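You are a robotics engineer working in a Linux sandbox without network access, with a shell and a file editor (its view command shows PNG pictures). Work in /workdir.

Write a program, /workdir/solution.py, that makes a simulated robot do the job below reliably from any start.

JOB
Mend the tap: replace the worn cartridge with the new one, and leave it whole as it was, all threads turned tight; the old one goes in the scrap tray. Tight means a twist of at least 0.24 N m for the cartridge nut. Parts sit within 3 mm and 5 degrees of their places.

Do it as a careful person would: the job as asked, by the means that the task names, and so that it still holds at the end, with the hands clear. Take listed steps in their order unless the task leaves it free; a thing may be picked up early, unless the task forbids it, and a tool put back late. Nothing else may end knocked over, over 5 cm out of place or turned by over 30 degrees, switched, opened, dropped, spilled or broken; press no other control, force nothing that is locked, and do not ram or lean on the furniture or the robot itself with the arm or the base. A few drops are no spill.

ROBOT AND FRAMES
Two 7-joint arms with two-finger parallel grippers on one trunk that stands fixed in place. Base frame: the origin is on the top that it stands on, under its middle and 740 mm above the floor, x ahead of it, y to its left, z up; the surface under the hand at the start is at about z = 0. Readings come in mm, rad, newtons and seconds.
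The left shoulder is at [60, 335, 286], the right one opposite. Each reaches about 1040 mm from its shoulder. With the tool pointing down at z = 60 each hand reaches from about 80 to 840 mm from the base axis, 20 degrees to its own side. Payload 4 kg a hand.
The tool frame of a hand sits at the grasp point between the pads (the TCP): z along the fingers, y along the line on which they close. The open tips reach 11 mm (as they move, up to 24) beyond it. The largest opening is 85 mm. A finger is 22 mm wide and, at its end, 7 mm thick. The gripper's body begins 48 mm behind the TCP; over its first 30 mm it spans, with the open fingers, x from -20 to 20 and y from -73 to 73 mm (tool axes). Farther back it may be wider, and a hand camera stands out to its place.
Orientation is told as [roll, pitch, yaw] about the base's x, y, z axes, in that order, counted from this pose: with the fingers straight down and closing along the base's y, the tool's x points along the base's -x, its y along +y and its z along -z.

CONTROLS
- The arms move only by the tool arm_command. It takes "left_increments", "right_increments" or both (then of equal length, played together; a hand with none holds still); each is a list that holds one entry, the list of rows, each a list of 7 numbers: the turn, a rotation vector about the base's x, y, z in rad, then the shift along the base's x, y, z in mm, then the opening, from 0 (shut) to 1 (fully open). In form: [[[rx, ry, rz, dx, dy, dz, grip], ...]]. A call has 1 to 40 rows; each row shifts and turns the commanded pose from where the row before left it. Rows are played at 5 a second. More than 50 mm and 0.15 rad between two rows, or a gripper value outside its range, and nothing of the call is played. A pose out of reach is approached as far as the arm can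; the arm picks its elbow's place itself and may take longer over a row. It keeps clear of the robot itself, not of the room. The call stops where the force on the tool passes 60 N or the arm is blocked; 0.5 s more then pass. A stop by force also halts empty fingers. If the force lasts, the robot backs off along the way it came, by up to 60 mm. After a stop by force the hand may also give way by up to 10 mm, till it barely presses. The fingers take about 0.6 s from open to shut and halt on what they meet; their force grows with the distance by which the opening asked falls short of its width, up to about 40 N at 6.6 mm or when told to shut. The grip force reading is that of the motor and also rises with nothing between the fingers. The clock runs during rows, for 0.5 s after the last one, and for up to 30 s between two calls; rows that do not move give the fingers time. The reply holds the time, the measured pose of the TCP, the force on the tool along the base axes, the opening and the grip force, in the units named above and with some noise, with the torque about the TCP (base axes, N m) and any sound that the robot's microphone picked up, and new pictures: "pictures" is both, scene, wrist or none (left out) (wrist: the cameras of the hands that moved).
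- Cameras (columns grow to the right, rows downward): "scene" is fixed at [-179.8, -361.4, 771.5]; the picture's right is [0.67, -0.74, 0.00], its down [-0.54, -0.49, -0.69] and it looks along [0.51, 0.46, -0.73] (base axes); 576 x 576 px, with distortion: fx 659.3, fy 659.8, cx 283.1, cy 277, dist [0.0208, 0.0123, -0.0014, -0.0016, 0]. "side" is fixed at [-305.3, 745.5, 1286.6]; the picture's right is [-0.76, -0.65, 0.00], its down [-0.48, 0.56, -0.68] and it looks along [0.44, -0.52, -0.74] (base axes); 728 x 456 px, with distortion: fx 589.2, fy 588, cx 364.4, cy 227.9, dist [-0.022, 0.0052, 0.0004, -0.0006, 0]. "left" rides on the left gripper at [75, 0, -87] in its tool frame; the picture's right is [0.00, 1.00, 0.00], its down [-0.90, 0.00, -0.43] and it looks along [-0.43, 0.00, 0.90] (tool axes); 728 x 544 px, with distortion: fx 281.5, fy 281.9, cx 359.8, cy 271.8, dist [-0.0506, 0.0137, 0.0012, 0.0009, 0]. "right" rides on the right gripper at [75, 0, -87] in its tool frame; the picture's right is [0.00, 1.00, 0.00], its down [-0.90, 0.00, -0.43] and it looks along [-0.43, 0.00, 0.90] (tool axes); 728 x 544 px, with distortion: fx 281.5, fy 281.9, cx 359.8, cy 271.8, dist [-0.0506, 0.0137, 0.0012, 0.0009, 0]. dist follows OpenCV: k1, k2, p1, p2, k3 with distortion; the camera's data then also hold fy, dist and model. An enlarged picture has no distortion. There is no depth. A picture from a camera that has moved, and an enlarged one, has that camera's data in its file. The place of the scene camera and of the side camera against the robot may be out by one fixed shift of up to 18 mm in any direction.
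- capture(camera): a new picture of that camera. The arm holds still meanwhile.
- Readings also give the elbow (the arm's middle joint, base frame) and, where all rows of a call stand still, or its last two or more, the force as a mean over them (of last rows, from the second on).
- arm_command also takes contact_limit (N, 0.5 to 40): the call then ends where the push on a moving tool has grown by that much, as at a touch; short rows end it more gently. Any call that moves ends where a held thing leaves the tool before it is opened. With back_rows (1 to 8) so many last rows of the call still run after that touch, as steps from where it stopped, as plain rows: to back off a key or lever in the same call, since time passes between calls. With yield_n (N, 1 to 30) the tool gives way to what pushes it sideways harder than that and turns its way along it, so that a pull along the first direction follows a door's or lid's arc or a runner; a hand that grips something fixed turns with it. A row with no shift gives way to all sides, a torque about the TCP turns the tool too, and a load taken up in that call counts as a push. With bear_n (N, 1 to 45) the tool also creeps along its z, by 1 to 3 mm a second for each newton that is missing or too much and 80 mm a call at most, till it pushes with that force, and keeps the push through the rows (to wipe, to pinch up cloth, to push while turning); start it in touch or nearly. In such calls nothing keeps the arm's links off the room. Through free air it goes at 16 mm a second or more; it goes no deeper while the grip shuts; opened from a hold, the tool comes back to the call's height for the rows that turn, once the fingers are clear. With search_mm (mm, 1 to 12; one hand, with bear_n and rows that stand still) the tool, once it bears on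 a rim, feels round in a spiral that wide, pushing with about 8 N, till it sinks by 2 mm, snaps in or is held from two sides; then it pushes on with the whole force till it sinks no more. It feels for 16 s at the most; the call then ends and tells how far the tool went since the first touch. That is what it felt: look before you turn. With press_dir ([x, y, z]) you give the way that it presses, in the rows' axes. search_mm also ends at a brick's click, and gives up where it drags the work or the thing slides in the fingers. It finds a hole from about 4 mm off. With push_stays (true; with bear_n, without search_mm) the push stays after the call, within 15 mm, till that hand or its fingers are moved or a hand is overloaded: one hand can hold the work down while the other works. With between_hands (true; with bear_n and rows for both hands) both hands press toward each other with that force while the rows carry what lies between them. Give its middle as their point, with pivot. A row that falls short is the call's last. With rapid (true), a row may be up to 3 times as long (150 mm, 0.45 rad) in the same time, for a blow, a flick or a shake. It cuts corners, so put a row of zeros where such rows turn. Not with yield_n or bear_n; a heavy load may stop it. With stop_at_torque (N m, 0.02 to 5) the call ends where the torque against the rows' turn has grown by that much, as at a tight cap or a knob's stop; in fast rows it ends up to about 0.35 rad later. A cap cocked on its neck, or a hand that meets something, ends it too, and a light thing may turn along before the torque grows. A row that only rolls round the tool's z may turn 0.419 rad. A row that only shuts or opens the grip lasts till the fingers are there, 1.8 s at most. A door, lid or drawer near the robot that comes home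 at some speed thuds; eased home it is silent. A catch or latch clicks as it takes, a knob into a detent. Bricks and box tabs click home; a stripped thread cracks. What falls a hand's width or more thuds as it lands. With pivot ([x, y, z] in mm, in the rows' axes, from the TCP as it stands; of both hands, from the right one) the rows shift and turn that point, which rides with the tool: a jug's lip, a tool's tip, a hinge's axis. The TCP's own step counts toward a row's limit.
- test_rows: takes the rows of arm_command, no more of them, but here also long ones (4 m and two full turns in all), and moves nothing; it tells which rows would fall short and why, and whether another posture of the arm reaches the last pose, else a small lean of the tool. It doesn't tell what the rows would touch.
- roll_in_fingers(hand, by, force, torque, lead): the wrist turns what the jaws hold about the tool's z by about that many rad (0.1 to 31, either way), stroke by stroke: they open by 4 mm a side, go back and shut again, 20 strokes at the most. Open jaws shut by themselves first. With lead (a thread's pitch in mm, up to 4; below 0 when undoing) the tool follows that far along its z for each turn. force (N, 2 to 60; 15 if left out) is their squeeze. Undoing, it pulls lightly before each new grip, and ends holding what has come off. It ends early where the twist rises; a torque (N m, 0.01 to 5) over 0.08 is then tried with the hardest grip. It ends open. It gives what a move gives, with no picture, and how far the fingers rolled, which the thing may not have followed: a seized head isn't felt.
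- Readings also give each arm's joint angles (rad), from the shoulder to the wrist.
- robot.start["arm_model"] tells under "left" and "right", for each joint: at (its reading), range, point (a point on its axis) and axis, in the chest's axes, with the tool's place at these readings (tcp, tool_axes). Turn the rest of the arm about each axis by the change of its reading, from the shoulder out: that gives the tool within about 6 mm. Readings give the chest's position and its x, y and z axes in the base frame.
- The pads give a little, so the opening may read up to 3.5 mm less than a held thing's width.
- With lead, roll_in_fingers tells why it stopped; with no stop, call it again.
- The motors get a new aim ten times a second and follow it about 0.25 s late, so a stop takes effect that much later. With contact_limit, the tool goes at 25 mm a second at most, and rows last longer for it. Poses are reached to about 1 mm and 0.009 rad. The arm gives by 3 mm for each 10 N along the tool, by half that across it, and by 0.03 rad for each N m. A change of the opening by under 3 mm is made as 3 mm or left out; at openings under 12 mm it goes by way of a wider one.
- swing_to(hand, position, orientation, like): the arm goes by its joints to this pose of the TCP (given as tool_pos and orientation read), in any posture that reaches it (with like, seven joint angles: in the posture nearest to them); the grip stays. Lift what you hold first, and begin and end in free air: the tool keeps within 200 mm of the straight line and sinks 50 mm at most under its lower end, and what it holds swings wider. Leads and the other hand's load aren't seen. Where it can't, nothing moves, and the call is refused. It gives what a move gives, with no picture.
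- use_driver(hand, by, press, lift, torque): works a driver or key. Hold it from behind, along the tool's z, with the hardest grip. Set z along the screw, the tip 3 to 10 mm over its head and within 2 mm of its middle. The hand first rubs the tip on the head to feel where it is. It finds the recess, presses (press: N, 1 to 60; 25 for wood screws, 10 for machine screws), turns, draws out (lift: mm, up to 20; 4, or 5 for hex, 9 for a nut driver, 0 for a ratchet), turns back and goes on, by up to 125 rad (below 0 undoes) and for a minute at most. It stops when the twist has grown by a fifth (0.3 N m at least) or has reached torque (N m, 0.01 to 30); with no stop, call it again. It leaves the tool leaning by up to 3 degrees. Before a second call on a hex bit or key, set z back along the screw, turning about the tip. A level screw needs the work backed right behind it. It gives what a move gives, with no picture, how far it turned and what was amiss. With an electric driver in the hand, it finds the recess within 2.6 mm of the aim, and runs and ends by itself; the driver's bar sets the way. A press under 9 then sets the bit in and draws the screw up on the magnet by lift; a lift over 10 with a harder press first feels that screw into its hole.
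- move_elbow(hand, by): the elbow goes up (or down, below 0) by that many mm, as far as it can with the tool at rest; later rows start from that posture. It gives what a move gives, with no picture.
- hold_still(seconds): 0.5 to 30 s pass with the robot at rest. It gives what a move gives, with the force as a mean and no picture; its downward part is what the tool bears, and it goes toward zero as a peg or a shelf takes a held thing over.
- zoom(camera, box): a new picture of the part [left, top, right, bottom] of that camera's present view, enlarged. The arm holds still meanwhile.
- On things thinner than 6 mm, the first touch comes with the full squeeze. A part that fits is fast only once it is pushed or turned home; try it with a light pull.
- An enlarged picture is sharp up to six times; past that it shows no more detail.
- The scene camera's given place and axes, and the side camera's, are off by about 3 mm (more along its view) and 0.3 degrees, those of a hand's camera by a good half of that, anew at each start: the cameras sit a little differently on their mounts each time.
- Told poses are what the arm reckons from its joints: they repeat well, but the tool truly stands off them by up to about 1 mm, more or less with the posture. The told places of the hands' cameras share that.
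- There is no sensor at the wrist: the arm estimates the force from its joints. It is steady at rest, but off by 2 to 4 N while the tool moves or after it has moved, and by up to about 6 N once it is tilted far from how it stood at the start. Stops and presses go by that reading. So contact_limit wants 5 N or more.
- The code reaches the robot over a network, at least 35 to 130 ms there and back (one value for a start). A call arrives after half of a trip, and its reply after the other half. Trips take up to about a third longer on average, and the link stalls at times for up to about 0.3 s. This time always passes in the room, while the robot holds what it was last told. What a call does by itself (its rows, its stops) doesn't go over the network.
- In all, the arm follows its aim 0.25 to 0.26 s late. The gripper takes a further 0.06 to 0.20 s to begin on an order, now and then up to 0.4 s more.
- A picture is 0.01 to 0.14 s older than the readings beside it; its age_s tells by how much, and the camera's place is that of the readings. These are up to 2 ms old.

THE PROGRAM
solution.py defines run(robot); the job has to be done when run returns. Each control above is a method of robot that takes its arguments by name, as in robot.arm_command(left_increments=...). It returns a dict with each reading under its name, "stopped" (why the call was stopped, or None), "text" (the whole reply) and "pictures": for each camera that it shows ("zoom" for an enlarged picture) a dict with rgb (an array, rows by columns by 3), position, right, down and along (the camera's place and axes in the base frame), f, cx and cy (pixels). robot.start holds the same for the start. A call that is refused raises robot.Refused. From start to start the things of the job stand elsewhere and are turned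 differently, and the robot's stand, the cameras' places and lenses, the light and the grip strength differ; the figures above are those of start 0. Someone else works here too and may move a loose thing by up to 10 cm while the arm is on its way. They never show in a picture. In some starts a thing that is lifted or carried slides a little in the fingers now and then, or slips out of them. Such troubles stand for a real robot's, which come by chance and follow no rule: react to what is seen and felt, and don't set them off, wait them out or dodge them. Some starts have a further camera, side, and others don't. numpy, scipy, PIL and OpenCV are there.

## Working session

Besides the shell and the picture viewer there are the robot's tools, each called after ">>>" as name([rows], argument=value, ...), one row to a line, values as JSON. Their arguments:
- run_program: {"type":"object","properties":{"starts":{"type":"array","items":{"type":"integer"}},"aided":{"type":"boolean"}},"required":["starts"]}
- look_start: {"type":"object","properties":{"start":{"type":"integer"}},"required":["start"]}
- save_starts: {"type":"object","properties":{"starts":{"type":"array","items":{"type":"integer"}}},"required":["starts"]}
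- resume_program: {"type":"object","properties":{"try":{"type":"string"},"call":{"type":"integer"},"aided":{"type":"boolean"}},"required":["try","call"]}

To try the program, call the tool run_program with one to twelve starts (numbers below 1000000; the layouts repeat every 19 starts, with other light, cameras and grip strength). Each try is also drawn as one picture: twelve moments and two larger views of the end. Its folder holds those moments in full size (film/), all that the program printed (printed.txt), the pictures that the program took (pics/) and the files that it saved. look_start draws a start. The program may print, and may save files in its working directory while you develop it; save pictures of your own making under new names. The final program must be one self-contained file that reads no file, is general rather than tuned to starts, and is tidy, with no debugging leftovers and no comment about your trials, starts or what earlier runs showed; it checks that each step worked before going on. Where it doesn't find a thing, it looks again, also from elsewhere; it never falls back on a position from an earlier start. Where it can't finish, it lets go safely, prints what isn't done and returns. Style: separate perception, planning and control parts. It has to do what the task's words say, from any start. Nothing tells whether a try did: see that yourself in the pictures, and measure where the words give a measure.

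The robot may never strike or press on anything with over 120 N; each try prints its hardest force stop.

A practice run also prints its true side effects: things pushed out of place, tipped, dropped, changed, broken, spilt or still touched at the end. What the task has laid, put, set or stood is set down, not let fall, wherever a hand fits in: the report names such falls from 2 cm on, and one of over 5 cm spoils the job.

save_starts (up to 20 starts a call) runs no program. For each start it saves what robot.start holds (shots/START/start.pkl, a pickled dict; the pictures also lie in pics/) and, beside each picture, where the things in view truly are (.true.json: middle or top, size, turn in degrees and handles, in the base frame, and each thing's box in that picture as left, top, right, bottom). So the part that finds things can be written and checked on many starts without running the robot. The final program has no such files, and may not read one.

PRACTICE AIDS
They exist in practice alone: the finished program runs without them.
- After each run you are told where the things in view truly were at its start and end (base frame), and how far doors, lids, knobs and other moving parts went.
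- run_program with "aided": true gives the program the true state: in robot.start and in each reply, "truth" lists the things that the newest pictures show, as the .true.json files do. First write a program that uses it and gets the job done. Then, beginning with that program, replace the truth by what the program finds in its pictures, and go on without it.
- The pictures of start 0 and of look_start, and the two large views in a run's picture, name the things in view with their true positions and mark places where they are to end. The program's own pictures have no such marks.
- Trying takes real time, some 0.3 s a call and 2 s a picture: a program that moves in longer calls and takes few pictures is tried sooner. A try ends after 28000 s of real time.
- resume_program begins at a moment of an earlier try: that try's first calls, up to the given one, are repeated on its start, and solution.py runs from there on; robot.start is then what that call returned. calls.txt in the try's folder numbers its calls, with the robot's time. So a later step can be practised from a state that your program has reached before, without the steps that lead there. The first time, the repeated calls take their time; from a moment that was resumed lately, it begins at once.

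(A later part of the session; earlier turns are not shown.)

```bash
cd /workdir; cat src/25_fit.py src/30_find.py
```

```text
# ======================================================================================
# Perception: fitting a shape's edges to pictures
# ======================================================================================

# `support` is the share of the shape's visible edges that the pictures bear out.
Fit = namedtuple("Fit", "pose support")

# How far a fit may stray from where it began: mm along, then rad about, x, y and z.
FREE = (20, 20, 20, 0.3, 0.3, 0.3)
STANDING = (20, 20, 0.01, 1e-4, 1e-4, 0.3)
PINCHED = (20, 0.15, 20, 0.004, 0.3, 0.3)


def seen_edges(view, shape, T, others, spacing):
    """The shape's edge samples, in its own frame and some pixels apart, that the view shows."""
    step = max(round(4 * spacing / view.scale(carry(T, shape.middle))) / 4, 0.75)
    edges = shape.edges(carry(inverse(T), view.eye), step)
    points = carry(T, edges[:, :3])
    keep = view.shows(view.project(points), 4) & (shape.distance(edges[:, :3]) > -0.3)
    edges, points = edges[keep], points[keep]
    return edges[~view.hidden(points, [(shape, T), *others])]


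def edge_pixels(view, edges, T):
    """Where the edge samples lie in the picture, and which way they run there."""
    points = carry(T, edges[:, :3])
    pixels = view.project(points)
    return pixels, unit(view.project(points + 0.1 * edges[:, 3:] @ T[:3, :3].T) - pixels)


def contrast(a, b):
    return norm(a - b) / (0.5 * norm(a + b) + 60)


def match_edges(view, edges, T, reach):
    """For each edge sample the nearest clear edge within reach mm: place, normal and weight."""
    pixels, along = edge_pixels(view, edges, T)
    across = along[:, ::-1] * (1, -1)
    span = max(reach * view.scale(carry(T, edges[:, :3].mean(0))), 2.5)
    offsets = np.linspace(-span, span, 25)
    blur = max(1.0, span / 7)
    places = pixels[:, None] + across[:, None] * offsets[:, None]

    def change(way):
        return contrast(*(sample(view.blurred(blur), places + s * blur * way[:, None]) for s in (1, -1)))

    sharp = np.maximum(change(across) - 0.7 * change(along), 0)
    inner = sharp[:, 1:-1]
    peaks = (inner >= sharp[:, :-2]) & (inner >= sharp[:, 2:])
    merit = peaks * np.sqrt(np.minimum(inner, 0.3)) * np.exp(-(offsets[1:-1] / span) ** 2)
    rows, best = np.arange(len(sharp)), merit.argmax(1) + 1
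    a, b, c = (sharp[rows, best + k] for k in (-1, 0, 1))
    fine = np.clip(0.5 * (a - c) / np.minimum(a - 2 * b + c, -1e-6), -0.5, 0.5)
    found = pixels + across * (offsets[best] + fine * (offsets[1] - offsets[0]))[:, None]
    return found, across, np.clip((b - 0.012) / 0.05, 0, 1) * (merit.max(1) > 0)


def edge_gaps(shape, T, views, others, reach):
    """Rows of edge point, gap in mm, the gap's slope along x, y and z, weight and mm per pixel."""
    rows = [np.zeros((0, 9))]
    for view in views:
        edges = seen_edges(view, shape, T, others, 6)
        if len(edges):
            found, across, weight = match_edges(view, edges, T, reach)
            points = carry(T, edges[:, :3])
            grain = 1 / view.scale(points.mean(0))
            gaps = [np.sum((view.project(points + d) - found) * across, 1) * grain for d in (0, EX, EY, EZ)]
            rows.append(np.column_stack([points, gaps[0], *(g - gaps[0] for g in gaps[1:]), weight,
                                         np.full(len(points), grain)]))
    return np.split(np.vstack(rows), [3, 4, 7, 8], axis=1)


def refine(shape, start, views, others, leeway, axes, reach):
    """Robust Gauss-Newton on the gaps between the shape's edges and those in the pictures."""
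    T = start
    to_leeway = np.kron(np.eye(2), axes.T) / np.array(leeway)[:, None]
    stiffness = to_leeway.T @ to_leeway
    for reach in np.geomspace(reach, 0.9, 5):
        points, gap, slope, weight, grain = edge_gaps(shape, T, views, others, reach)
        pivot = carry(T, shape.pivot)
        jacobian = np.hstack([slope, np.cross(points - pivot, slope)])
        strayed = np.r_[pivot - carry(start, shape.pivot), rotation_between(start, T)][:, None]
        step = np.zeros((6, 1))
        for _ in range(4):
            trust = weight / (1 + ((gap + jacobian @ step) / np.maximum(0.3 * reach, grain)) ** 2)
            step = -np.linalg.solve(jacobian.T @ (trust * jacobian) + stiffness,
                                    jacobian.T @ (trust * gap) + stiffness @ strayed)
        T = nudged(T, pivot, step[:3, 0], step[3:, 0])
    _, gap, _, weight, grain = edge_gaps(shape, T, views, others, 1.2)
    borne = weight * np.exp(-(gap / np.maximum(0.45, 1.2 * grain)) ** 2)
    return Fit(T, borne.sum() / (len(borne) + 15))


def edge_maps(view, shrink):
    """The shrunk picture's edge strength for eight directions of an edge, less the clutter."""
    small = cv2.resize(view.rgb, None, fx=shrink, fy=shrink, interpolation=cv2.INTER_AREA)
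    small = cv2.GaussianBlur(small, (0, 0), 0.8)
    gx, gy = cv2.Sobel(small, -1, 1, 0) / 4, cv2.Sobel(small, -1, 0, 1) / 4
    across = [norm(gy * np.cos(a) - gx * np.sin(a)) / (norm(small) + 60) for a in np.arange(8) * np.pi / 8]
    maps = [np.clip((across[k] - 0.7 * across[k - 4] - 0.01) / 0.1, 0, 1) for k in range(8)]
    maps = np.array([cv2.GaussianBlur(cv2.dilate(m, disc(1)), (0, 0), 0.7) for m in maps])
    return maps - cv2.GaussianBlur(maps.mean(0), (0, 0), 5)


def best_starts(shape, starts, shifts, views, grain):
    """Tries each start at each of the shifts, `grain` mm apart; gives the poses, best first."""
    middle = carry(starts[0], shape.middle)
    shrinks = [min(1.0, 2.2 / (grain * view.scale(middle))) for view in views]
    maps = [edge_maps(view, shrink) for view, shrink in zip(views, shrinks)]
    ranked = []
    for T in starts:
        total, count = np.zeros(len(shifts)), 10
        middle = carry(T, shape.middle)
        for view, shrink, strength in zip(views, shrinks, maps):
            pixels, along = edge_pixels(view, seen_edges(view, shape, T, [], 3.5 / shrink), T)
            bins = np.round(np.arctan2(along[:, 1], along[:, 0]) * 8 / np.pi).astype(int) % 8
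            moves = view.project(middle + shifts) - view.project(middle)
            growth = view.scale(middle + shifts) / view.scale(middle)
            centre = view.project(middle)
            places = (centre + (pixels - centre) * growth[:, None, None] + moves[:, None] + 0.5) * shrink
            u, v = (np.clip(places[..., k].astype(int), 0, strength.shape[2 - k] - 1) for k in (0, 1))
            total += strength[bins, v, u].sum(1)
            count += len(pixels)
        ranked.append((total.max() / count, shifted(T, shifts[total.argmax()])))
    return [T for _, T in sorted(ranked, key=lambda r: -r[0])]


def spun_to_dots(part, T, views, others):
    """The pose turned about its own axis so that its dots lie on the red and the blue one."""
    spins = [T @ upright((0, 0, 0), a) for a in np.radians(np.arange(0, 360, 4))]
    dots = np.array([carry(S, part.dots) for S in spins])
    score = np.zeros(len(spins))
    for view in views:
        for k, colour in enumerate(("red", "blue")):
            size = 1.2 * view.scale(dots[0, k])
            tint = cv2.GaussianBlur(np.clip(view.tint(colour), 0, 1), (0, 0), max(size, 0.5))
            score += sample(tint, view.project(dots[:, k])) * ~view.hidden(dots[:, k], [(part, T), *others])
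    return spins[score.argmax()] if score.max() > 0.15 else T


def locate(shape, starts, shifts, views, others, leeway, grain=1.5, axes=np.eye(3), tries=3):
    """The best fit of the shape from among the starts and their shifts."""
    starts = best_starts(shape, starts, shifts, views, grain)[:tries]
    best = max((refine(shape, T, views, others, leeway, axes, 1.5 * grain) for T in starts),
               key=lambda fit: fit.support)
    if shape in (NEW, WORN):
        return refine(shape, spun_to_dots(shape, best.pose, views, others), views, others, leeway, axes, 1.5)
    return best


def spins_of(part, step):
    """Enough turns about its axis to cover all looks of the part."""
    return np.arange(0, part.period - 1e-6, step) if part.period else np.zeros(1)


def locate_standing(part, T, views, others, reach=9):
    """Fits a part that stands upright near pose T, at any turn."""
    starts = [T @ upright((0, 0, 0), a) for a in spins_of(part, 0.2 if part is not LEVER else 0.09)]
    shifts = lattice(ticks_within(reach, 1.5), ticks_within(reach, 1.5), [0])
    return locate(part, starts, shifts, views, others, STANDING)


def locate_near(part, T, views, others):
    """Fits a part that lies about at pose T, however it may lean."""
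    return locate(part, [T], lattice(*[ticks_within(4.5, 1.5)] * 3), views, others, FREE)


def locate_held(part, T, view):
    """Fits a part between the pads, where it may have slid and swung from pose T."""
    axes = view.hand[:3, :3]
    pinch = carry(view.hand, (0, 0, tip_reach(view.opening) - 7))
    spins = np.radians({LEVER: [0, -6, 6], NUT: [0, -15, 15, 30]}.get(part, [0]))
    starts = [nudged(T @ upright((0, 0, 0), spin), pinch, 0, axes[:, 1] * swing)
              for swing in np.radians([0, -5, 5, -10, 10, -16, 16, -23, 23, -30, 30]) for spin in spins]
    shifts = lattice(ticks_within(9, 1.5), [0], ticks_within(9, 1.5)) @ axes.T
    unmoved = refine(part, T, [view], [], PINCHED, axes, 1.5)
    moved = locate(part, starts, shifts, [view], [], PINCHED, axes=axes)
    return moved if moved.support > unmoved.support + 0.02 else unmoved


def locate_anyhow(part, spot, levels, views, others):
    """Fits a part that lies in any way near the spot, its lowest point on one of the levels."""
    shifts = lattice(ticks_within(24, 3), ticks_within(24, 3), np.subtract(levels, np.mean(levels)))
    best = Fit(None, 0)
    for tilts in ((0, 13), (28, 46, 68, 90), (112, 135, 160, 180)):
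        starts = []
        for tilt in np.radians(tilts):
            for way in np.linspace(0, 2 * np.pi, max(1, round(20 * np.sin(tilt))), endpoint=False):
                for spin in spins_of(part, 0.3 if part is LEVER else 0.5):
                    axes = turn(EZ, way) @ turn(EY, tilt) @ turn(EZ, spin)
                    foot = np.mean(levels) - (part.skin @ axes[2]).min()
                    starts.append(pose(np.r_[spot[:2] - (axes @ part.pivot)[:2], foot], axes))
        fit = locate(part, starts, shifts, views, others, FREE, grain=3, tries=5)
        best = max(best, fit, key=lambda fit: fit.support)
        if best.support > 0.55:
            break
    return best


# ======================================================================================
# Perception: finding things, and the lie of the table
# ======================================================================================

def dot_centres(view, colour, z):
    """The pixel places of small round dots of that colour, taken to lie at height z."""
    tint = view.tint(colour)
    centres = []
    for patch in patches(tint > 0.16, 3):
        values = tint[patch[:, 1], patch[:, 0]]
        weights = np.clip(values / np.percentile(values, 90) - 0.3, 0, 0.4)
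        centre = np.average(patch, 0, weights)
        radius = np.sqrt(weights.sum() / 0.4 / np.pi) / view.scale(view.on_level(centre, z)[0])
        if 1.5 < radius < 5:
            centres.append(centre)
    return centres


def dot_pairs(view):
    """The red and blue dots that could be those of the seated lever: pixels and lever pose."""
    z = LEVER.seat + LEVER.dots[0, 2]
    pairs = []
    for pixels in itertools.product(dot_centres(view, "red", z), dot_centres(view, "blue", z)):
        red, blue = view.on_level(pixels, z)
        if abs(norm(red - blue) - 16) < 2.5:
            yaw = np.arctan2(blue[0] - red[0], red[1] - blue[1])
            pairs.append((np.array(pixels), upright(np.r_[(red + blue)[:2] / 2, LEVER.seat], yaw)))
    return pairs


def find_tap(views):
    """The tap's frame: a pair of dots with the slab under it. None if there is none."""
    shifts = lattice(ticks_within(12, 3), ticks_within(12, 3), [0])
    fits = []
    for view in views:
        for _, lever in dot_pairs(view):
            tap = raised(lever, -LEVER.seat)
            starts = [tap @ upright((0, 0, 0), a) for a in ticks_within(0.25, 0.025)]
            fits.append(locate(SLAB, starts, shifts, views, [(BODY, tap), (LEVER, lever)], STANDING, 3))
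    best = max(fits, key=lambda fit: fit.support, default=None)
    return best.pose if best and best.support > 0.3 else None


def find_spout(tap, views):
    starts = [tap @ upright((0, 0, 0), a) for a in np.radians(np.arange(0, 360, 2))]
    return best_starts(SPOUT, starts, np.zeros((1, 3)), views, 4)[0]


def find_box(shape, colour, views, others):
    """The pose of a box-like thing of that colour on the table, or None."""
    size, fits = np.sort(shape.size[:2]), []
    for view in views:
        for patch in patches(cv2.morphologyEx((view.tint(colour) > 0.16).astype(np.uint8),
                                              cv2.MORPH_OPEN, disc(2)), 500):
            ground = view.on_level(patch[::5], 0.7 * shape.size[2])[:, :2].astype(np.float32)
            middle, sides, angle = cv2.minAreaRect(ground)
            if np.all(np.abs(np.sort(sides) - size) < 22):
                crosswise = (sides[0] > sides[1]) != (shape.size[0] > shape.size[1])
                start = upright((*middle, 0), np.radians(angle + 90 * crosswise))
                if all(apart(start, fit.pose)[0] > 25 for fit in fits):
                    starts = [start @ upright((0, 0, 0), a) for a in ticks_within(0.12, 0.04)]
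                    shifts = lattice(ticks_within(12, 3), ticks_within(12, 3), [0])
                    fits.append(locate(shape, starts, shifts, views, others, STANDING, 3, tries=1))
    best = max(fits, key=lambda fit: fit.support, default=None)
    return best.pose if best and best.support > 0.2 else None


def gather(sightings, radius):
    """Merges (point, weight) sightings into spots, the best attested first."""
    spots = []
    while sightings:
        points, weights = (np.array(column) for column in zip(*sightings))
        near = norm(points[:, None, :2] - points[None, :, :2]) < radius
        group = near[(near @ weights).argmax()]
        spots.append(np.average(points[group], 0, weights[group]))
        sightings = [s for s, taken in zip(sightings, group) if not taken]
    return spots


def blue_spots(views):
    """Places on the table that show the blue of the new cartridge's body."""
    sightings = []
    for view in views:
        for patch in patches(view.tint("blue") > 0.25, 12):
            point = view.on_level(patch.mean(0), 22)[0]
            area = len(patch) / view.scale(point) ** 2
            if 100 < area < 2500 and norm(point - view.eye) < 1000:
                sightings.append((point, min(area, 600)))
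    return gather(sightings, 30)


def changed_patches(before, now, known):
    """The pixels where a picture differs from an earlier one from the same place, other than
    where the known things are or were."""
    grid = lattice(np.arange(now.height), np.arange(now.width))[:, ::-1]
    earlier = sample(before.blurred(1), before.project(now.on_level(grid, 10)).reshape(now.height, -1, 2))
    later = now.blurred(1) * np.median(earlier) / np.median(now.blurred(1))
    beyond = np.maximum(later - cv2.dilate(earlier, disc(1)), cv2.erode(earlier, disc(1)) - later)
    changed = beyond.max(-1) > 0.18 * (earlier.mean(-1) + 30)
    changed &= ~now.silhouette([*known, *now.fingers], 5)
    return patches(cv2.morphologyEx(changed.astype(np.uint8), cv2.MORPH_CLOSE, disc(5)), 40)


def changed_spots(pairs, known, tap):
    """Places on the table or the slab where pairs of (earlier, later) views show something new."""
    sightings = []
    for before, now in pairs:
        for patch in changed_patches(before, now, known):
            middle = cv2.minAreaRect(patch.astype(np.float32))[0]
            point = now.on_level(middle, 50)[0]
            if SLAB.distance(carry(inverse(tap), point)) > 13:
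                point = now.on_level(middle, 12)[0]
            area = len(patch) / now.scale(point) ** 2
            if 150 < area < 9000 and norm(point - now.eye) < 900:
                sightings.append((point, min(area, 1200)))
    return gather(sightings, 35)


def has_its_colour(part, T, views):
    """Whether the part at pose T shows what tells it from others: the nut is of brass, and of
    the two cartridges the new one has a blue body."""
    def share(colour, least, rings):
        points = carry(T, np.vstack([circle_edge(r, z, 4)[:, :3] for r, z in rings]))
        tints = [sample(view.tint(colour), view.project(points))[~view.hidden(points, [(part, T)])] for view in views]
        return np.mean(np.concatenate(tints) > least)

    if part is NUT:
        return share("wood", 0.35, [(15, 0), (17.4, 3), (15, 16.3)]) > 0.5
    if part in (NEW, WORN) and T[2, 3] < 80:
        return (share("blue", 0.2, [(17.4, 12), (17.4, 26), (14.5, 35.7)]) > 0.4) == (part is NEW)
    return True


class TableMap:
    """For each cell of the table, the height above which it is known to be free. Wherever a
    picture shows bare table, the line of sight to it is free; two pictures have to agree."""

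    CELL, LOW, COUNT, UNKNOWN = 10.0, np.array([-300.0, -900.0]), (135, 180), 900.0

    def __init__(self):
        self.cells = self.LOW + self.CELL * (lattice(*map(np.arange, self.COUNT)) + 0.5)
        self.lowest = np.full((2, len(self.cells)), self.UNKNOWN)
        self.modelled = np.zeros(len(self.cells), bool)
        self.update()

    def add(self, view):
        bare = bare_table(view)
        heights = np.full(len(self.cells), self.UNKNOWN)
        for z in np.arange(min(400, view.eye[2] - 60) // 20, -1, -1) * 20:
            pixels = view.project(np.c_[self.cells, np.full(len(self.cells), z)])
            shown = np.flatnonzero(view.shows(pixels))
            u, v = pixels[shown].round().astype(int).T
            heights[shown[bare[v, u]]] = z
        self.lowest = np.sort(np.vstack([self.lowest, heights]), 0)[:2]
        self.update()

    def leave_out(self, shape, T):
        """Leaves the ground of a thing, and its shadow, to the thing's own model."""
        outline = cv2.convexHull(carry(T, shape.skin)[:, :2].astype(np.float32))
        near = np.flatnonzero(norm(self.cells - carry(T, shape.middle)[:2]) < shape.radius + 40)
        self.modelled[near] |= [cv2.pointPolygonTest(outline, tuple(map(float, self.cells[i])), True) > -32
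                                for i in near]
        self.update()

    def update(self):
        heights = np.where(self.modelled, 0, self.lowest[1]).astype(np.float32).reshape(self.COUNT)
        self.ceiling = cv2.dilate(cv2.medianBlur(heights, 3), disc(1))
        self.room = self.CELL * cv2.distanceTransform((self.ceiling == 0).astype(np.uint8), cv2.DIST_L2, 5)

    def index(self, points):
        cell = ((np.asarray(points)[..., :2] - self.LOW) / self.CELL).astype(int)
        return tuple(np.clip(cell[..., k], 0, self.COUNT[k] - 1) for k in (0, 1))

    def height(self, points):
        return self.ceiling[self.index(points)]

    def free_radius(self, points):
        return self.room[self.index(points)]


def calibrate(sightings):
    """From the lever's dots as seen from several places, as (view, pixels): the camera's slant
    on its mount, the point midway between the dots, and the misfit in mm."""
    z = LEVER.seat + LEVER.dots[0, 2]

    def slant_of(x):
        return pose(x[:3], turn(x[3:6], 1))

    def misfits(x):
        rows = []
        for view, pixels in sightings:
            view.place(view.told @ slant_of(x))
            rows.append(view.on_level(pixels, z)[:, :2].ravel() - x[6:])
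        return np.concatenate(rows)

    first, pixels = sightings[0]
    guess = np.r_[np.zeros(6), first.on_level(pixels, z)[:, :2].ravel()]
    x = least_squares(lambda x: np.r_[misfits(x) / 0.15, x[:3] / 2, x[3:6] / 0.004], guess, loss="soft_l1").x
    return slant_of(x), (x[6:8] + x[8:]) / 2, np.sqrt(np.mean(misfits(x) ** 2))
```

```bash
cd /workdir; cat src/40_plan.py
```

```text
# ======================================================================================
# Planning: what the arm reaches, what is in the way, and how to take hold of a part
# ======================================================================================

STAND_OFF = 60
JAW_GAP = 16
MOST_LEAN = 1.03

# A grasp is the hand's pose in the part's frame, with the mm that the hand keeps in reserve
# and the `gap` by which the jaws open wider; a load is a part with its pose in the hand.
Grasp = namedtuple("Grasp", "pose width reserve pitch cost gap", defaults=(0, 0, JAW_GAP))
Load = namedtuple("Load", "part pose")

# A target is a pose for a part. Where it may also be let go of tipped, to topple by
# itself, `tipping` is what that costs for each rad.
Target = namedtuple("Target", "pose cost tipping", defaults=(0, None))


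def line(a, b, step=15.0):
    """Poses on the straight way from a to b, without a."""
    distance, angle = apart(a, b)
    count = max(1, int(np.ceil(max(distance / step, angle / 0.12))))
    shift, rotation = b[:3, 3] - a[:3, 3], rotation_between(a, b)
    return [nudged(a, a[:3, 3], shift * k / count, rotation * k / count) for k in range(1, count + 1)]


def backed(T, by):
    return T @ pose((0, 0, -by))


def lean_of(T):
    """The rotation vector that tips a hand from straight down to how it stands."""
    axis = np.cross(-EZ, T[:3, 2])
    return unit(axis) * np.arctan2(norm(axis), -T[2, 2])


class Reach:
    """A rough model of one arm, with its elbow up. It keeps away from the ground-plan points
    in `other_arm` and from the `barred` poses, which it has turned out not to reach."""

    def __init__(self, start, side):
        model = start["arm_model"][side]
        joints = np.array(model["point"])
        self.shoulder = joints[1] + start["chest position"]
        self.upper, self.fore, self.hand = norm(np.diff([*joints[1::2], model["tcp"]], axis=0))
        self.sense = np.sign(model["axis"][0][2])
        self.other_arm, self.barred = np.zeros((0, 2)), []

    def posture(self, T):
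        """The arm's stretch, the azimuth of its plane, and the wrist's bend and roll."""
        span = T[:3, 3] - self.hand * T[:3, 2] - self.shoulder
        stretch, azimuth = norm(span), np.arctan2(span[1], span[0])
        cosine = (self.fore ** 2 + stretch ** 2 - self.upper ** 2) / (2 * self.fore * stretch)
        rise = np.arcsin(span[2] / stretch) - np.arccos(np.clip(cosine, -1, 1))
        forearm = np.array([np.cos(rise) * np.cos(azimuth), np.cos(rise) * np.sin(azimuth), np.sin(rise)])
        hinge = np.cross(forearm, T[:3, 2])
        bend = np.arctan2(norm(hinge), forearm @ T[:3, 2])
        if hinge[1] * np.cos(azimuth) < hinge[0] * np.sin(azimuth):
            bend = -bend
        return stretch, azimuth, bend, np.arctan2(hinge @ T[:3, 0], -hinge @ T[:3, 1])

    def strain(self, T):
        """How awkward the pose is for the arm; endless where it is out of reach."""
        stretch, _, bend, roll = self.posture(T)
        if not (268 < stretch < self.upper + self.fore - 15 and 0.25 < bend < 1.98 and abs(roll) < 2.65):
            return np.inf
        if np.any(norm(self.other_arm - backed(T, 170)[:2, 3]) < 170) or any(alike(T, B, 12, 0.25) for B in self.barred):
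            return np.inf
        return 0.3 * (roll / 2.65) ** 4 + (max(0, 330 - stretch, stretch - 640) / 100) ** 2

    def polar(self, T):
        """The pose as radius, azimuth and height about the shoulder, unwrapped yaw and lean."""
        x, y = T[:2, 3] - self.shoulder[:2]
        lean = lean_of(T)
        yaw = yaw_of(pose(axes=turn(-lean, 1) @ T[:3, :3]))
        _, azimuth, _, roll = self.posture(T)
        about = azimuth + np.pi + roll
        return np.r_[np.hypot(x, y), np.arctan2(y, x), T[2, 3], about + wrap(yaw - about), lean]

    def from_polar(self, c):
        at = np.r_[self.shoulder[:2] + c[0] * np.array([np.cos(c[1]), np.sin(c[1])]), c[2]]
        return pose(at, turn(c[4:], 1) @ turn(EZ, c[3]) @ DOWN)

    def over(self, at, roll):
        """The hand pointing down at a place, with the wrist at that roll."""
        x, y = at[:2] - self.shoulder[:2]
        return hand_down(at, np.arctan2(y, x) + np.pi + roll)

    def arc(self, a, b):
        """Poses from a to b round the shoulder, turning the way that the wrist can."""
        ca, cb = self.polar(a), self.polar(b)
        gaps = np.abs(cb - ca)
        length = norm(gaps[:3] * (1, max(ca[0], cb[0]), 1))
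        count = max(1, int(np.ceil(max(length / 38, (gaps[3] + norm(gaps[4:])) / 0.138))))
        return [self.from_polar(c) for c in np.linspace(ca, cb, count + 1)[1:]]


class World:
    """Where the things are believed to be."""

    def __init__(self):
        self.places = {}
        self.table = TableMap()

    def others(self, *but):
        return [(shape, T) for shape, T in self.places.items() if shape not in but]

    def distance(self, points, but=(), cap=40.0):
        """How far each point is from the nearest thing, up to cap."""
        gaps = np.full(len(points), cap)
        for shape, T in self.others(*but):
            near = np.flatnonzero(norm(points - carry(T, shape.middle)) < shape.radius + cap)
            gaps[near] = np.minimum(gaps[near], shape.distance(carry(inverse(T), points[near])))
        return gaps

    def clearance(self, shape, T, but=()):
        points = carry(T, shape.skin)
        return min(self.distance(points, but).min(), (points[:, 2] - self.table.height(points)).min())

    def overlaps(self, part, T):
        points = carry(T, part.skin)
        return min(self.distance(points, [part]).min(), points[:, 2].min()) < -3.5

    def levels_near(self, spot):
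        """The heights on which a part near the spot could have come to rest."""
        levels = {0.0}
        for shape, top in ((SLAB, 38.0), (BLOCK, 20.0), (TRAY, TRAY_FLOOR)):
            if shape in self.places:
                if shape.distance(carry(inverse(self.places[shape]), np.r_[spot[:2], top])) < 25:
                    levels.add(top)
        return sorted(levels)


@functools.lru_cache(maxsize=None)
def grasps_of(part):
    grasps = []
    for grip in part.grips:
        for spin, pitch in itertools.product(grip.spins, np.radians(np.arange(-165, 181, 15))):
            axes = turn(EZ, spin) @ turn(EY, pitch) @ DOWN
            at = grip.height * EZ - axes[:, 2] * (tip_reach(grip.width) - grip.bite)
            grasp = Grasp(pose(at, axes), grip.width, 2.5, abs(pitch), grip.cost)
            grasps += [grasp, grasp._replace(cost=grip.cost + 0.5, gap=JAW_GAP / 2)]
    return grasps


class Planner:
    def __init__(self, world, reach):
        self.world, self.reach = world, reach

    def room(self, T, opening, load=None, but=()):
        """The least gap between the hand, with its load, and the things round it."""
        shapes = [(shape, T) for shape in gripper(round(opening))]
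        if load:
            shapes.append((load.part, T @ load.pose))
        return min(self.world.clearance(shape, S, but) for shape, S in shapes)

    def route(self, start, goal, opening, load=None):
        """The lowest free way up, over and down from start to goal, or None."""
        margins = [min(15, self.room(T, opening, load) - 2) for T in (start, goal)]
        for z in np.arange(max(start[2, 3], goal[2, 3]), 480, 20):
            a, b = (raised(T, z - T[2, 3]) for T in (start, goal))
            legs = line(start, a, 30), line(b, goal, 30), self.reach.arc(a, b)
            if all(self.room(T, opening, load) >= margin
                   for leg, margin in zip(legs, [*margins, min(margins)]) for T in leg):
                return legs[0] + legs[2] + legs[1]
        return None

    def way_out(self, hand, opening, load):
        """The hand's pose once it has drawn its load clear: straight up or else back along the tool."""
        lifted = [raised(hand, STAND_OFF), backed(hand, 1.5 * STAND_OFF)]
        near = self.world.clearance(load.part, hand @ load.pose, [load.part])
        for out in lifted:
            if np.isfinite(self.reach.strain(out)) and all(
                    self.room(T, opening, None, [load.part]) > 2
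                    and self.world.clearance(load.part, T @ load.pose, [load.part]) > min(near, 0) - 4
                    for T in line(hand, out, 20)):
                return out
        return None

    def tightness(self, part, T, grasp):
        """How cramped it is to take or leave the part at pose T; endless where it can't be done."""
        hand, wide = T @ grasp.pose, grasp.width + grasp.gap
        least = np.inf
        for opening in (wide, grasp.width):
            tips, rest = (self.world.clearance(shape, hand, [part]) for shape in gripper(round(opening)))
            if min(tips, rest) < grasp.reserve:
                return np.inf
            least = min(least, rest, 2 * self.world.clearance(gripper(round(opening))[0], raised(hand, 6), [part]))
        hover = backed(hand, STAND_OFF)
        least = min(least, *(self.room(S, wide, None, [part]) for S in line(hand, hover, 15)))
        if (least < grasp.reserve or np.isinf(self.reach.strain(hover))
                or self.way_out(hand, grasp.width, Load(part, inverse(grasp.pose))) is None):
            return np.inf
        return 2 * max(0, 1 - least / 16) ** 2 + max(0, 6 - least) / 2

    def awkwardness(self, hand):
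        lean = np.arccos(np.clip(-hand[2, 2], -1, 1))
        return np.inf if lean > MOST_LEAN + 0.03 else 1.5 * lean + self.reach.strain(hand)

    def placings(self, part, grasp, targets):
        """The (cost, target) pairs that the arm reaches with this grasp, the cheapest first."""
        options = [option for target in targets for option in eased(part, grasp, target)]
        costs = ((cost + self.awkwardness(T @ grasp.pose), T) for T, cost in options)
        return sorted((c for c in costs if np.isfinite(c[0])), key=lambda c: c[0])

    def placing(self, part, grasp, targets, bound=np.inf):
        """The best (cost, target) for a part in this grasp, or None if none beats the bound."""
        best = None
        for cost, T in self.placings(part, grasp, targets)[:60]:
            if cost >= bound:
                break
            cost += self.tightness(part, T, grasp._replace(gap=JAW_GAP))
            if cost < bound:
                best, bound = (cost, T), cost
        return best

    def grasp(self, part, targets, pitch=np.pi):
        """The best grasp of the part where it is that also takes it to one of the targets."""
        T = self.world.places[part]
        if not targets:
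            return None
        grasps = [off_the_ground(part, T, g) for g in grasps_of(part) if g.pitch <= pitch and (T @ g.pose)[2, 2] < -0.4]
        cheapest = min(targets, key=lambda target: target.cost)

        def least_to_come(grasp):
            tipped = max(0, grasp.pitch - MOST_LEAN) * (cheapest.tipping or 0)
            return cheapest.cost + 1.5 * min(grasp.pitch, MOST_LEAN) + tipped

        ranked = [(g.cost + self.awkwardness(T @ g.pose), least_to_come(g), g) for g in grasps]
        best, bound = None, np.inf
        for cost, to_come, grasp in sorted(ranked, key=lambda r: r[0] + r[1]):
            if cost + to_come >= bound - 0.08:
                break
            cost += self.tightness(part, T, grasp) if fits_the_jaws(part, grasp) else np.inf
            placing = cost + to_come < bound - 0.08 and self.placing(part, grasp, targets, bound - cost)
            if placing:
                best, bound = grasp, cost + placing[0]
        return best

    def parking(self, part, tap):
        """Targets for the part to stand on roomy spots of the table near the tap."""
        spots = tap[:3, 3] + lattice(ticks_within(400, 20), ticks_within(400, 20), [0])
        room = np.min([self.world.table.free_radius(spots),
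                       *(self.world.distance(spots + z * EZ, [part], 120.0) for z in (19, 110))], 0)
        shoulder = self.reach.shoulder[:2]
        radius = norm(spots[:, :2] - shoulder)
        past_trunk = norm(np.linspace(shoulder, spots[:, :2], 12)).min(0)
        costs = (norm(spots - tap[:3, 3]) / 300 + 4 * np.maximum(1 - room / 110, 0) ** 2
                 + np.maximum(0, np.maximum(340 - radius, radius - 600)) / 80 + np.maximum(0, 150 - past_trunk) / 50)
        chosen = []
        for i in np.argsort(costs):
            if len(chosen) < 8 and room[i] > 45 and all(norm(spots[i] - spots[k]) > 50 for k in chosen):
                chosen.append(i)
        targets = [(upright(spots[i], yaw), costs[i]) for i in chosen for yaw in np.arange(12) * np.pi / 6]
        rooms = [self.world.clearance(part, raised(T, 18), [part]) for T, _ in targets]
        return [Target(T, cost, 8) for (T, cost), gap in zip(targets, rooms) if gap > 17 and self.roomy(part, T)]

    def roomy(self, part, T):
        points = carry(T, part.skin)
        return self.world.table.free_radius(points).min() > 20 and self.world.distance(points, [part]).min() > 25

    def scrapping(self):
        """Targets for the worn cartridge in the tray."""
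        tray = self.world.places[TRAY]
        return [Target(tray @ upright((x, y, TRAY_FLOOR), yaw), np.hypot(x, y) / 60, 0.3)
                for x in (0, -28, 28) for y in (0, -14, 14) for yaw in np.arange(8) * np.pi / 4]

    def viewpoints(self, point, height, count):
        """Free hand poses from which the camera sees the point from different sides."""
        options = []
        for roll in np.arange(-2.4, 2.5, 0.4):
            spots = (point + (dx, dy, height + dz) for dz in (0, 50, 110)
                     for dx, dy in ((0, 0), (60, 0), (-60, 0), (0, 60), (0, -60), (110, 0), (-110, 0)))
            for T in (self.reach.over(at, roll) for at in spots):
                eye = carry(T, MOUNT[:3, 3])
                ahead = carry(inverse(T), point)
                if (ahead[0] > -0.3 * ahead[2] and np.isfinite(self.reach.strain(T)) and self.room(T, WIDEST) > 20
                        and not screened(point[None], eye, [(s, S) for s, S in self.world.others()
                                                            if s in (SPOUT, BODY, SLAB)]).any()):
                    options.append((T, unit(eye - point)))
                    break
        chosen = options[len(options) // 2:][:1]
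        while 0 < len(chosen) < min(count, len(options)):
            chosen.append(max(options, key=lambda o: min(norm(o[1] - c[1]) for c in chosen)))
        return sorted((T for T, _ in chosen), key=lambda T: self.reach.posture(T)[3])

    def lookout(self, visited):
        """A free pose high over the table, as far as can be from the visited ones."""
        poses = [self.reach.from_polar([radius, azimuth, 380, azimuth + np.pi + roll, 0, 0, 0])
                 for radius in (300, 420, 540) for azimuth in np.arange(-1.8, 1.9, 0.3) for roll in (-2, 0, 2)]
        poses.sort(key=lambda T: -min(norm(carry(T, (-60, 0, 0)) - carry(S, (-60, 0, 0))) for S in visited))
        return next((T for T in poses if np.isfinite(self.reach.strain(T)) and self.room(T, WIDEST) > 20), None)

    def resting(self, start, busy):
        """Where an idle hand, drawn in at start, swings to be out of the way of the busy points."""
        radius, azimuth, z, yaw = self.reach.polar(start)[:4]

        def distance(T):
            arm = spaced(self.reach.shoulder, T[:3, 3], 40)
            return min(norm(arm[-3:, None, :2] - busy[:, :2]).min(), 450)

        best = start
        for way in (1, -1):
            for swing in way * np.arange(0.15, 2.0, 0.15):
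                T = self.reach.from_polar([radius, azimuth + swing, z, yaw + swing, 0, 0, 0])
                if abs(azimuth + swing) > 2 or self.room(T, WIDEST) < 30:
                    break
                if distance(T) > distance(best) + 5:
                    best = T
        return best


def lowest_tip(hand, opening):
    return min(carry(hand, gripper(round(w))[0].skin)[:, 2].min() for w in (opening, opening + JAW_GAP))


def off_the_ground(part, T, grasp):
    """The grasp moved up till the fingertips clear what the part lies on; it costs a poorer hold."""
    hand = T @ grasp.pose
    lack = max(0, carry(T, part.skin)[:, 2].min() + grasp.reserve + 0.1 - lowest_tip(hand, grasp.width))
    return grasp._replace(pose=inverse(T) @ raised(hand, lack), cost=grasp.cost + (lack / 20 if lack < 10 else np.inf))


def eased(part, grasp, target):
    """(pose, cost) pairs for a target: tipped where that's allowed and spares the hand from
    leaning too far, and as low as the part and the fingertips let it."""
    if target.tipping is None:
        return [target[:2]]
    lean, level, options = lean_of(target.pose @ grasp.pose), target.pose[2, 3], []
    pivot = carry(target.pose, part.pivot)
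    for tip in {max(0, norm(lean) - most) for most in (MOST_LEAN, 0.9, 0.75, 0.3)}:
        T = nudged(target.pose, pivot, 0, -unit(lean) * tip)
        rise = level - min(carry(T, part.skin)[:, 2].min(), lowest_tip(T @ grasp.pose, grasp.width) - 2.6)
        options.append((raised(T, rise), target.cost + target.tipping * tip + max(rise, 0) / 25))
    return options


def fits_the_jaws(part, grasp):
    """Whether the pads are all of the hand that touches the part."""
    points = carry(inverse(grasp.pose), part.skin)
    tips, rest = gripper(round(grasp.width + 4))
    return tips.distance(points).min() > 0.8 and rest.distance(points).min() > 3


def choose_side(start, places):
    """The arm for which the places lie best."""
    def worst(side):
        radii = [norm(p[:2] - Reach(start, side).shoulder[:2]) for p in places]
        return max(max(0.6 * (320 - r), r - 580) for r in radii)

    return min(("right", "left"), key=worst)
```

```bash
cd /workdir; cat src/50_control.py
```

```text
# ======================================================================================
# Control: one arm with its hand and its camera
# ======================================================================================

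class Mishap(Exception):
    """A step went wrong in a way that a new try may mend."""


class Stuck(Exception):
    """The job can't go on."""


class Arm:
    def __init__(self, robot, side):
        self.robot, self.side = robot, side
        self.reading = robot.start
        self.reach = Reach(robot.start, side)
        self.grip = 1.0
        self.load = None
        self.snapped = False
        picture = robot.start["pictures"][side]
        self.slant, self.balance = pose(), white_balance(picture)
        self.lens = Camera(picture, self.slant)
        self.bias = pose()
        self.first_view = self.view(picture)

    def read(self, name):
        return np.asarray(self.reading[f"{self.side}_{name}"], float)

    @property
    def opening(self):
        return float(np.clip(self.read("gripper_width"), 0, WIDEST))

    @property
    def told(self):
        return pose(self.read("tool_pos"), Rotation.from_euler("xyz", self.read("orientation")).as_matrix() @ DOWN)

    @property
    def pose(self):
        """The tool's pose, in the same reckoning as the camera's latest picture."""
        return self.told @ self.bias

    def view(self, picture):
        view = View(picture, self.slant, self.balance, self.opening)
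        self.bias = inverse(self.told) @ view.hand
        return view

    def look(self):
        return self.view(self.robot.capture(camera=self.side)["pictures"][self.side])

    def look_at(self, point, radius):
        self.lens.place(self.pose @ MOUNT @ self.slant)
        reply = self.robot.zoom(camera=self.side, box=self.lens.box_round(point, radius))
        return self.view(reply["pictures"]["zoom"])

    def call(self, control, **arguments):
        """Runs a control and gives the reason why it stopped, if it did."""
        try:
            self.reading = getattr(self.robot, control)(**arguments)
        except self.robot.Refused as refusal:
            raise Mishap(f"{control} was refused: {refusal}") from refusal
        for sound in re.findall(r"\b(snap|pop)\b", self.reading["text"]):
            self.snapped = sound == "snap"
        return self.reading["stopped"]

    def rows(self, steps):
        return [[*map(float, step), self.grip] for step in steps]

    def play(self, steps, **options):
        """Plays steps of turn and shift with the present grip."""
        rows = self.rows(steps)
        for first in range(0, len(rows), 40):
            stop = self.call("arm_command", **{f"{self.side}_increments": [rows[first:first + 40]]}, **options)
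            if self.load and self.opening < 4:
                raise Mishap(f"the {self.load.part.name} has slipped out of the fingers")
            if stop:
                return stop
        return None

    def steps_along(self, path):
        return [np.r_[rotation_between(a, b), b[:3, 3] - a[:3, 3]] for a, b in zip([self.pose, *path], path)]

    def reaches(self, path):
        """Asks the robot, without moving, whether the arm would get through the poses."""
        rows = self.rows(self.steps_along(path[::-1 - len(path) // 41][::-1]))
        try:
            return "fall short" not in self.robot.test_rows(**{f"{self.side}_increments": [rows]})["text"]
        except self.robot.Refused:
            return False

    def feel(self, path, **options):
        """Follows the poses, and tells whether something stopped the hand on the way."""
        return self.play(self.steps_along(path), **options)

    def follow(self, path, **options):
        stop = self.feel(path, **options)
        if not stop and 6 < apart(self.pose, path[-1])[0] < 25:
            stop = self.feel(line(self.pose, path[-1]), **options)
        distance, angle = apart(self.pose, path[-1])
        if stop or distance > 6 or angle > 0.06:
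            raise Mishap(stop or f"the hand ended {distance:.0f} mm and {angle:.2f} rad from its aim")

    def go(self, goal, step=20.0, **options):
        self.follow(line(self.pose, goal, step), **options)

    def settle(self, goal):
        """Takes up what is left between the hand and a goal close by."""
        for _ in range(2):
            distance, angle = apart(self.pose, goal)
            if distance > 0.35 or angle > 0.007:
                self.go(goal, 4)

    def straighten(self):
        """In free air, brings an elbow that stands out sideways up into the plane of the arm."""
        joints, sense = self.read("joint angles"), self.reach.sense
        if abs(joints[2]) > 0.9:
            goal = self.reach.over(self.pose[:3, 3], sense * np.clip(joints[6], -2.3, 2.3))
            _, azimuth, bend, roll = self.reach.posture(goal)
            self.call("swing_to", hand=self.side, position=goal[:3, 3].tolist(), orientation=[0, 0, yaw_of(goal)],
                      like=[sense * azimuth, 0.1, 0, joints[3], 0, bend, sense * roll])

    def raise_elbow(self):
        """Brings an elbow that has strayed to the side back up, where it is clear of the room."""
        azimuth = self.reach.posture(self.pose)[1]
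        if abs((self.read("elbow") - self.reach.shoulder) @ turn(EZ, azimuth)[:, 1]) > 110:
            self.call("move_elbow", hand=self.side, by=300)

    def jaws(self, opening):
        self.grip = float(np.clip(opening / WIDEST, 0, 1))
        self.play([np.zeros(6)])

    def let_go(self, opening):
        self.load = None
        self.jaws(opening)

    def press(self, force):
        """Pushes slowly straight down till it takes that force."""
        self.feel(line(self.pose, raised(self.pose, -6 - 0.6 * force), 1.2), contact_limit=force)

    def roll(self, angle, pitch=0.0, pace=0.2, **options):
        """Rolls the hand about its own axis, anticlockwise as seen from behind, following a thread of
        that pitch. At up to 0.2 rad a row the wrist does this alone; faster, the elbow swings out."""
        count = int(np.ceil(abs(angle) / pace))
        twist = -self.pose[:3, 2] * angle / max(count, 1)
        return self.play([np.r_[twist, twist * pitch / (2 * np.pi)]] * count, **options)
```

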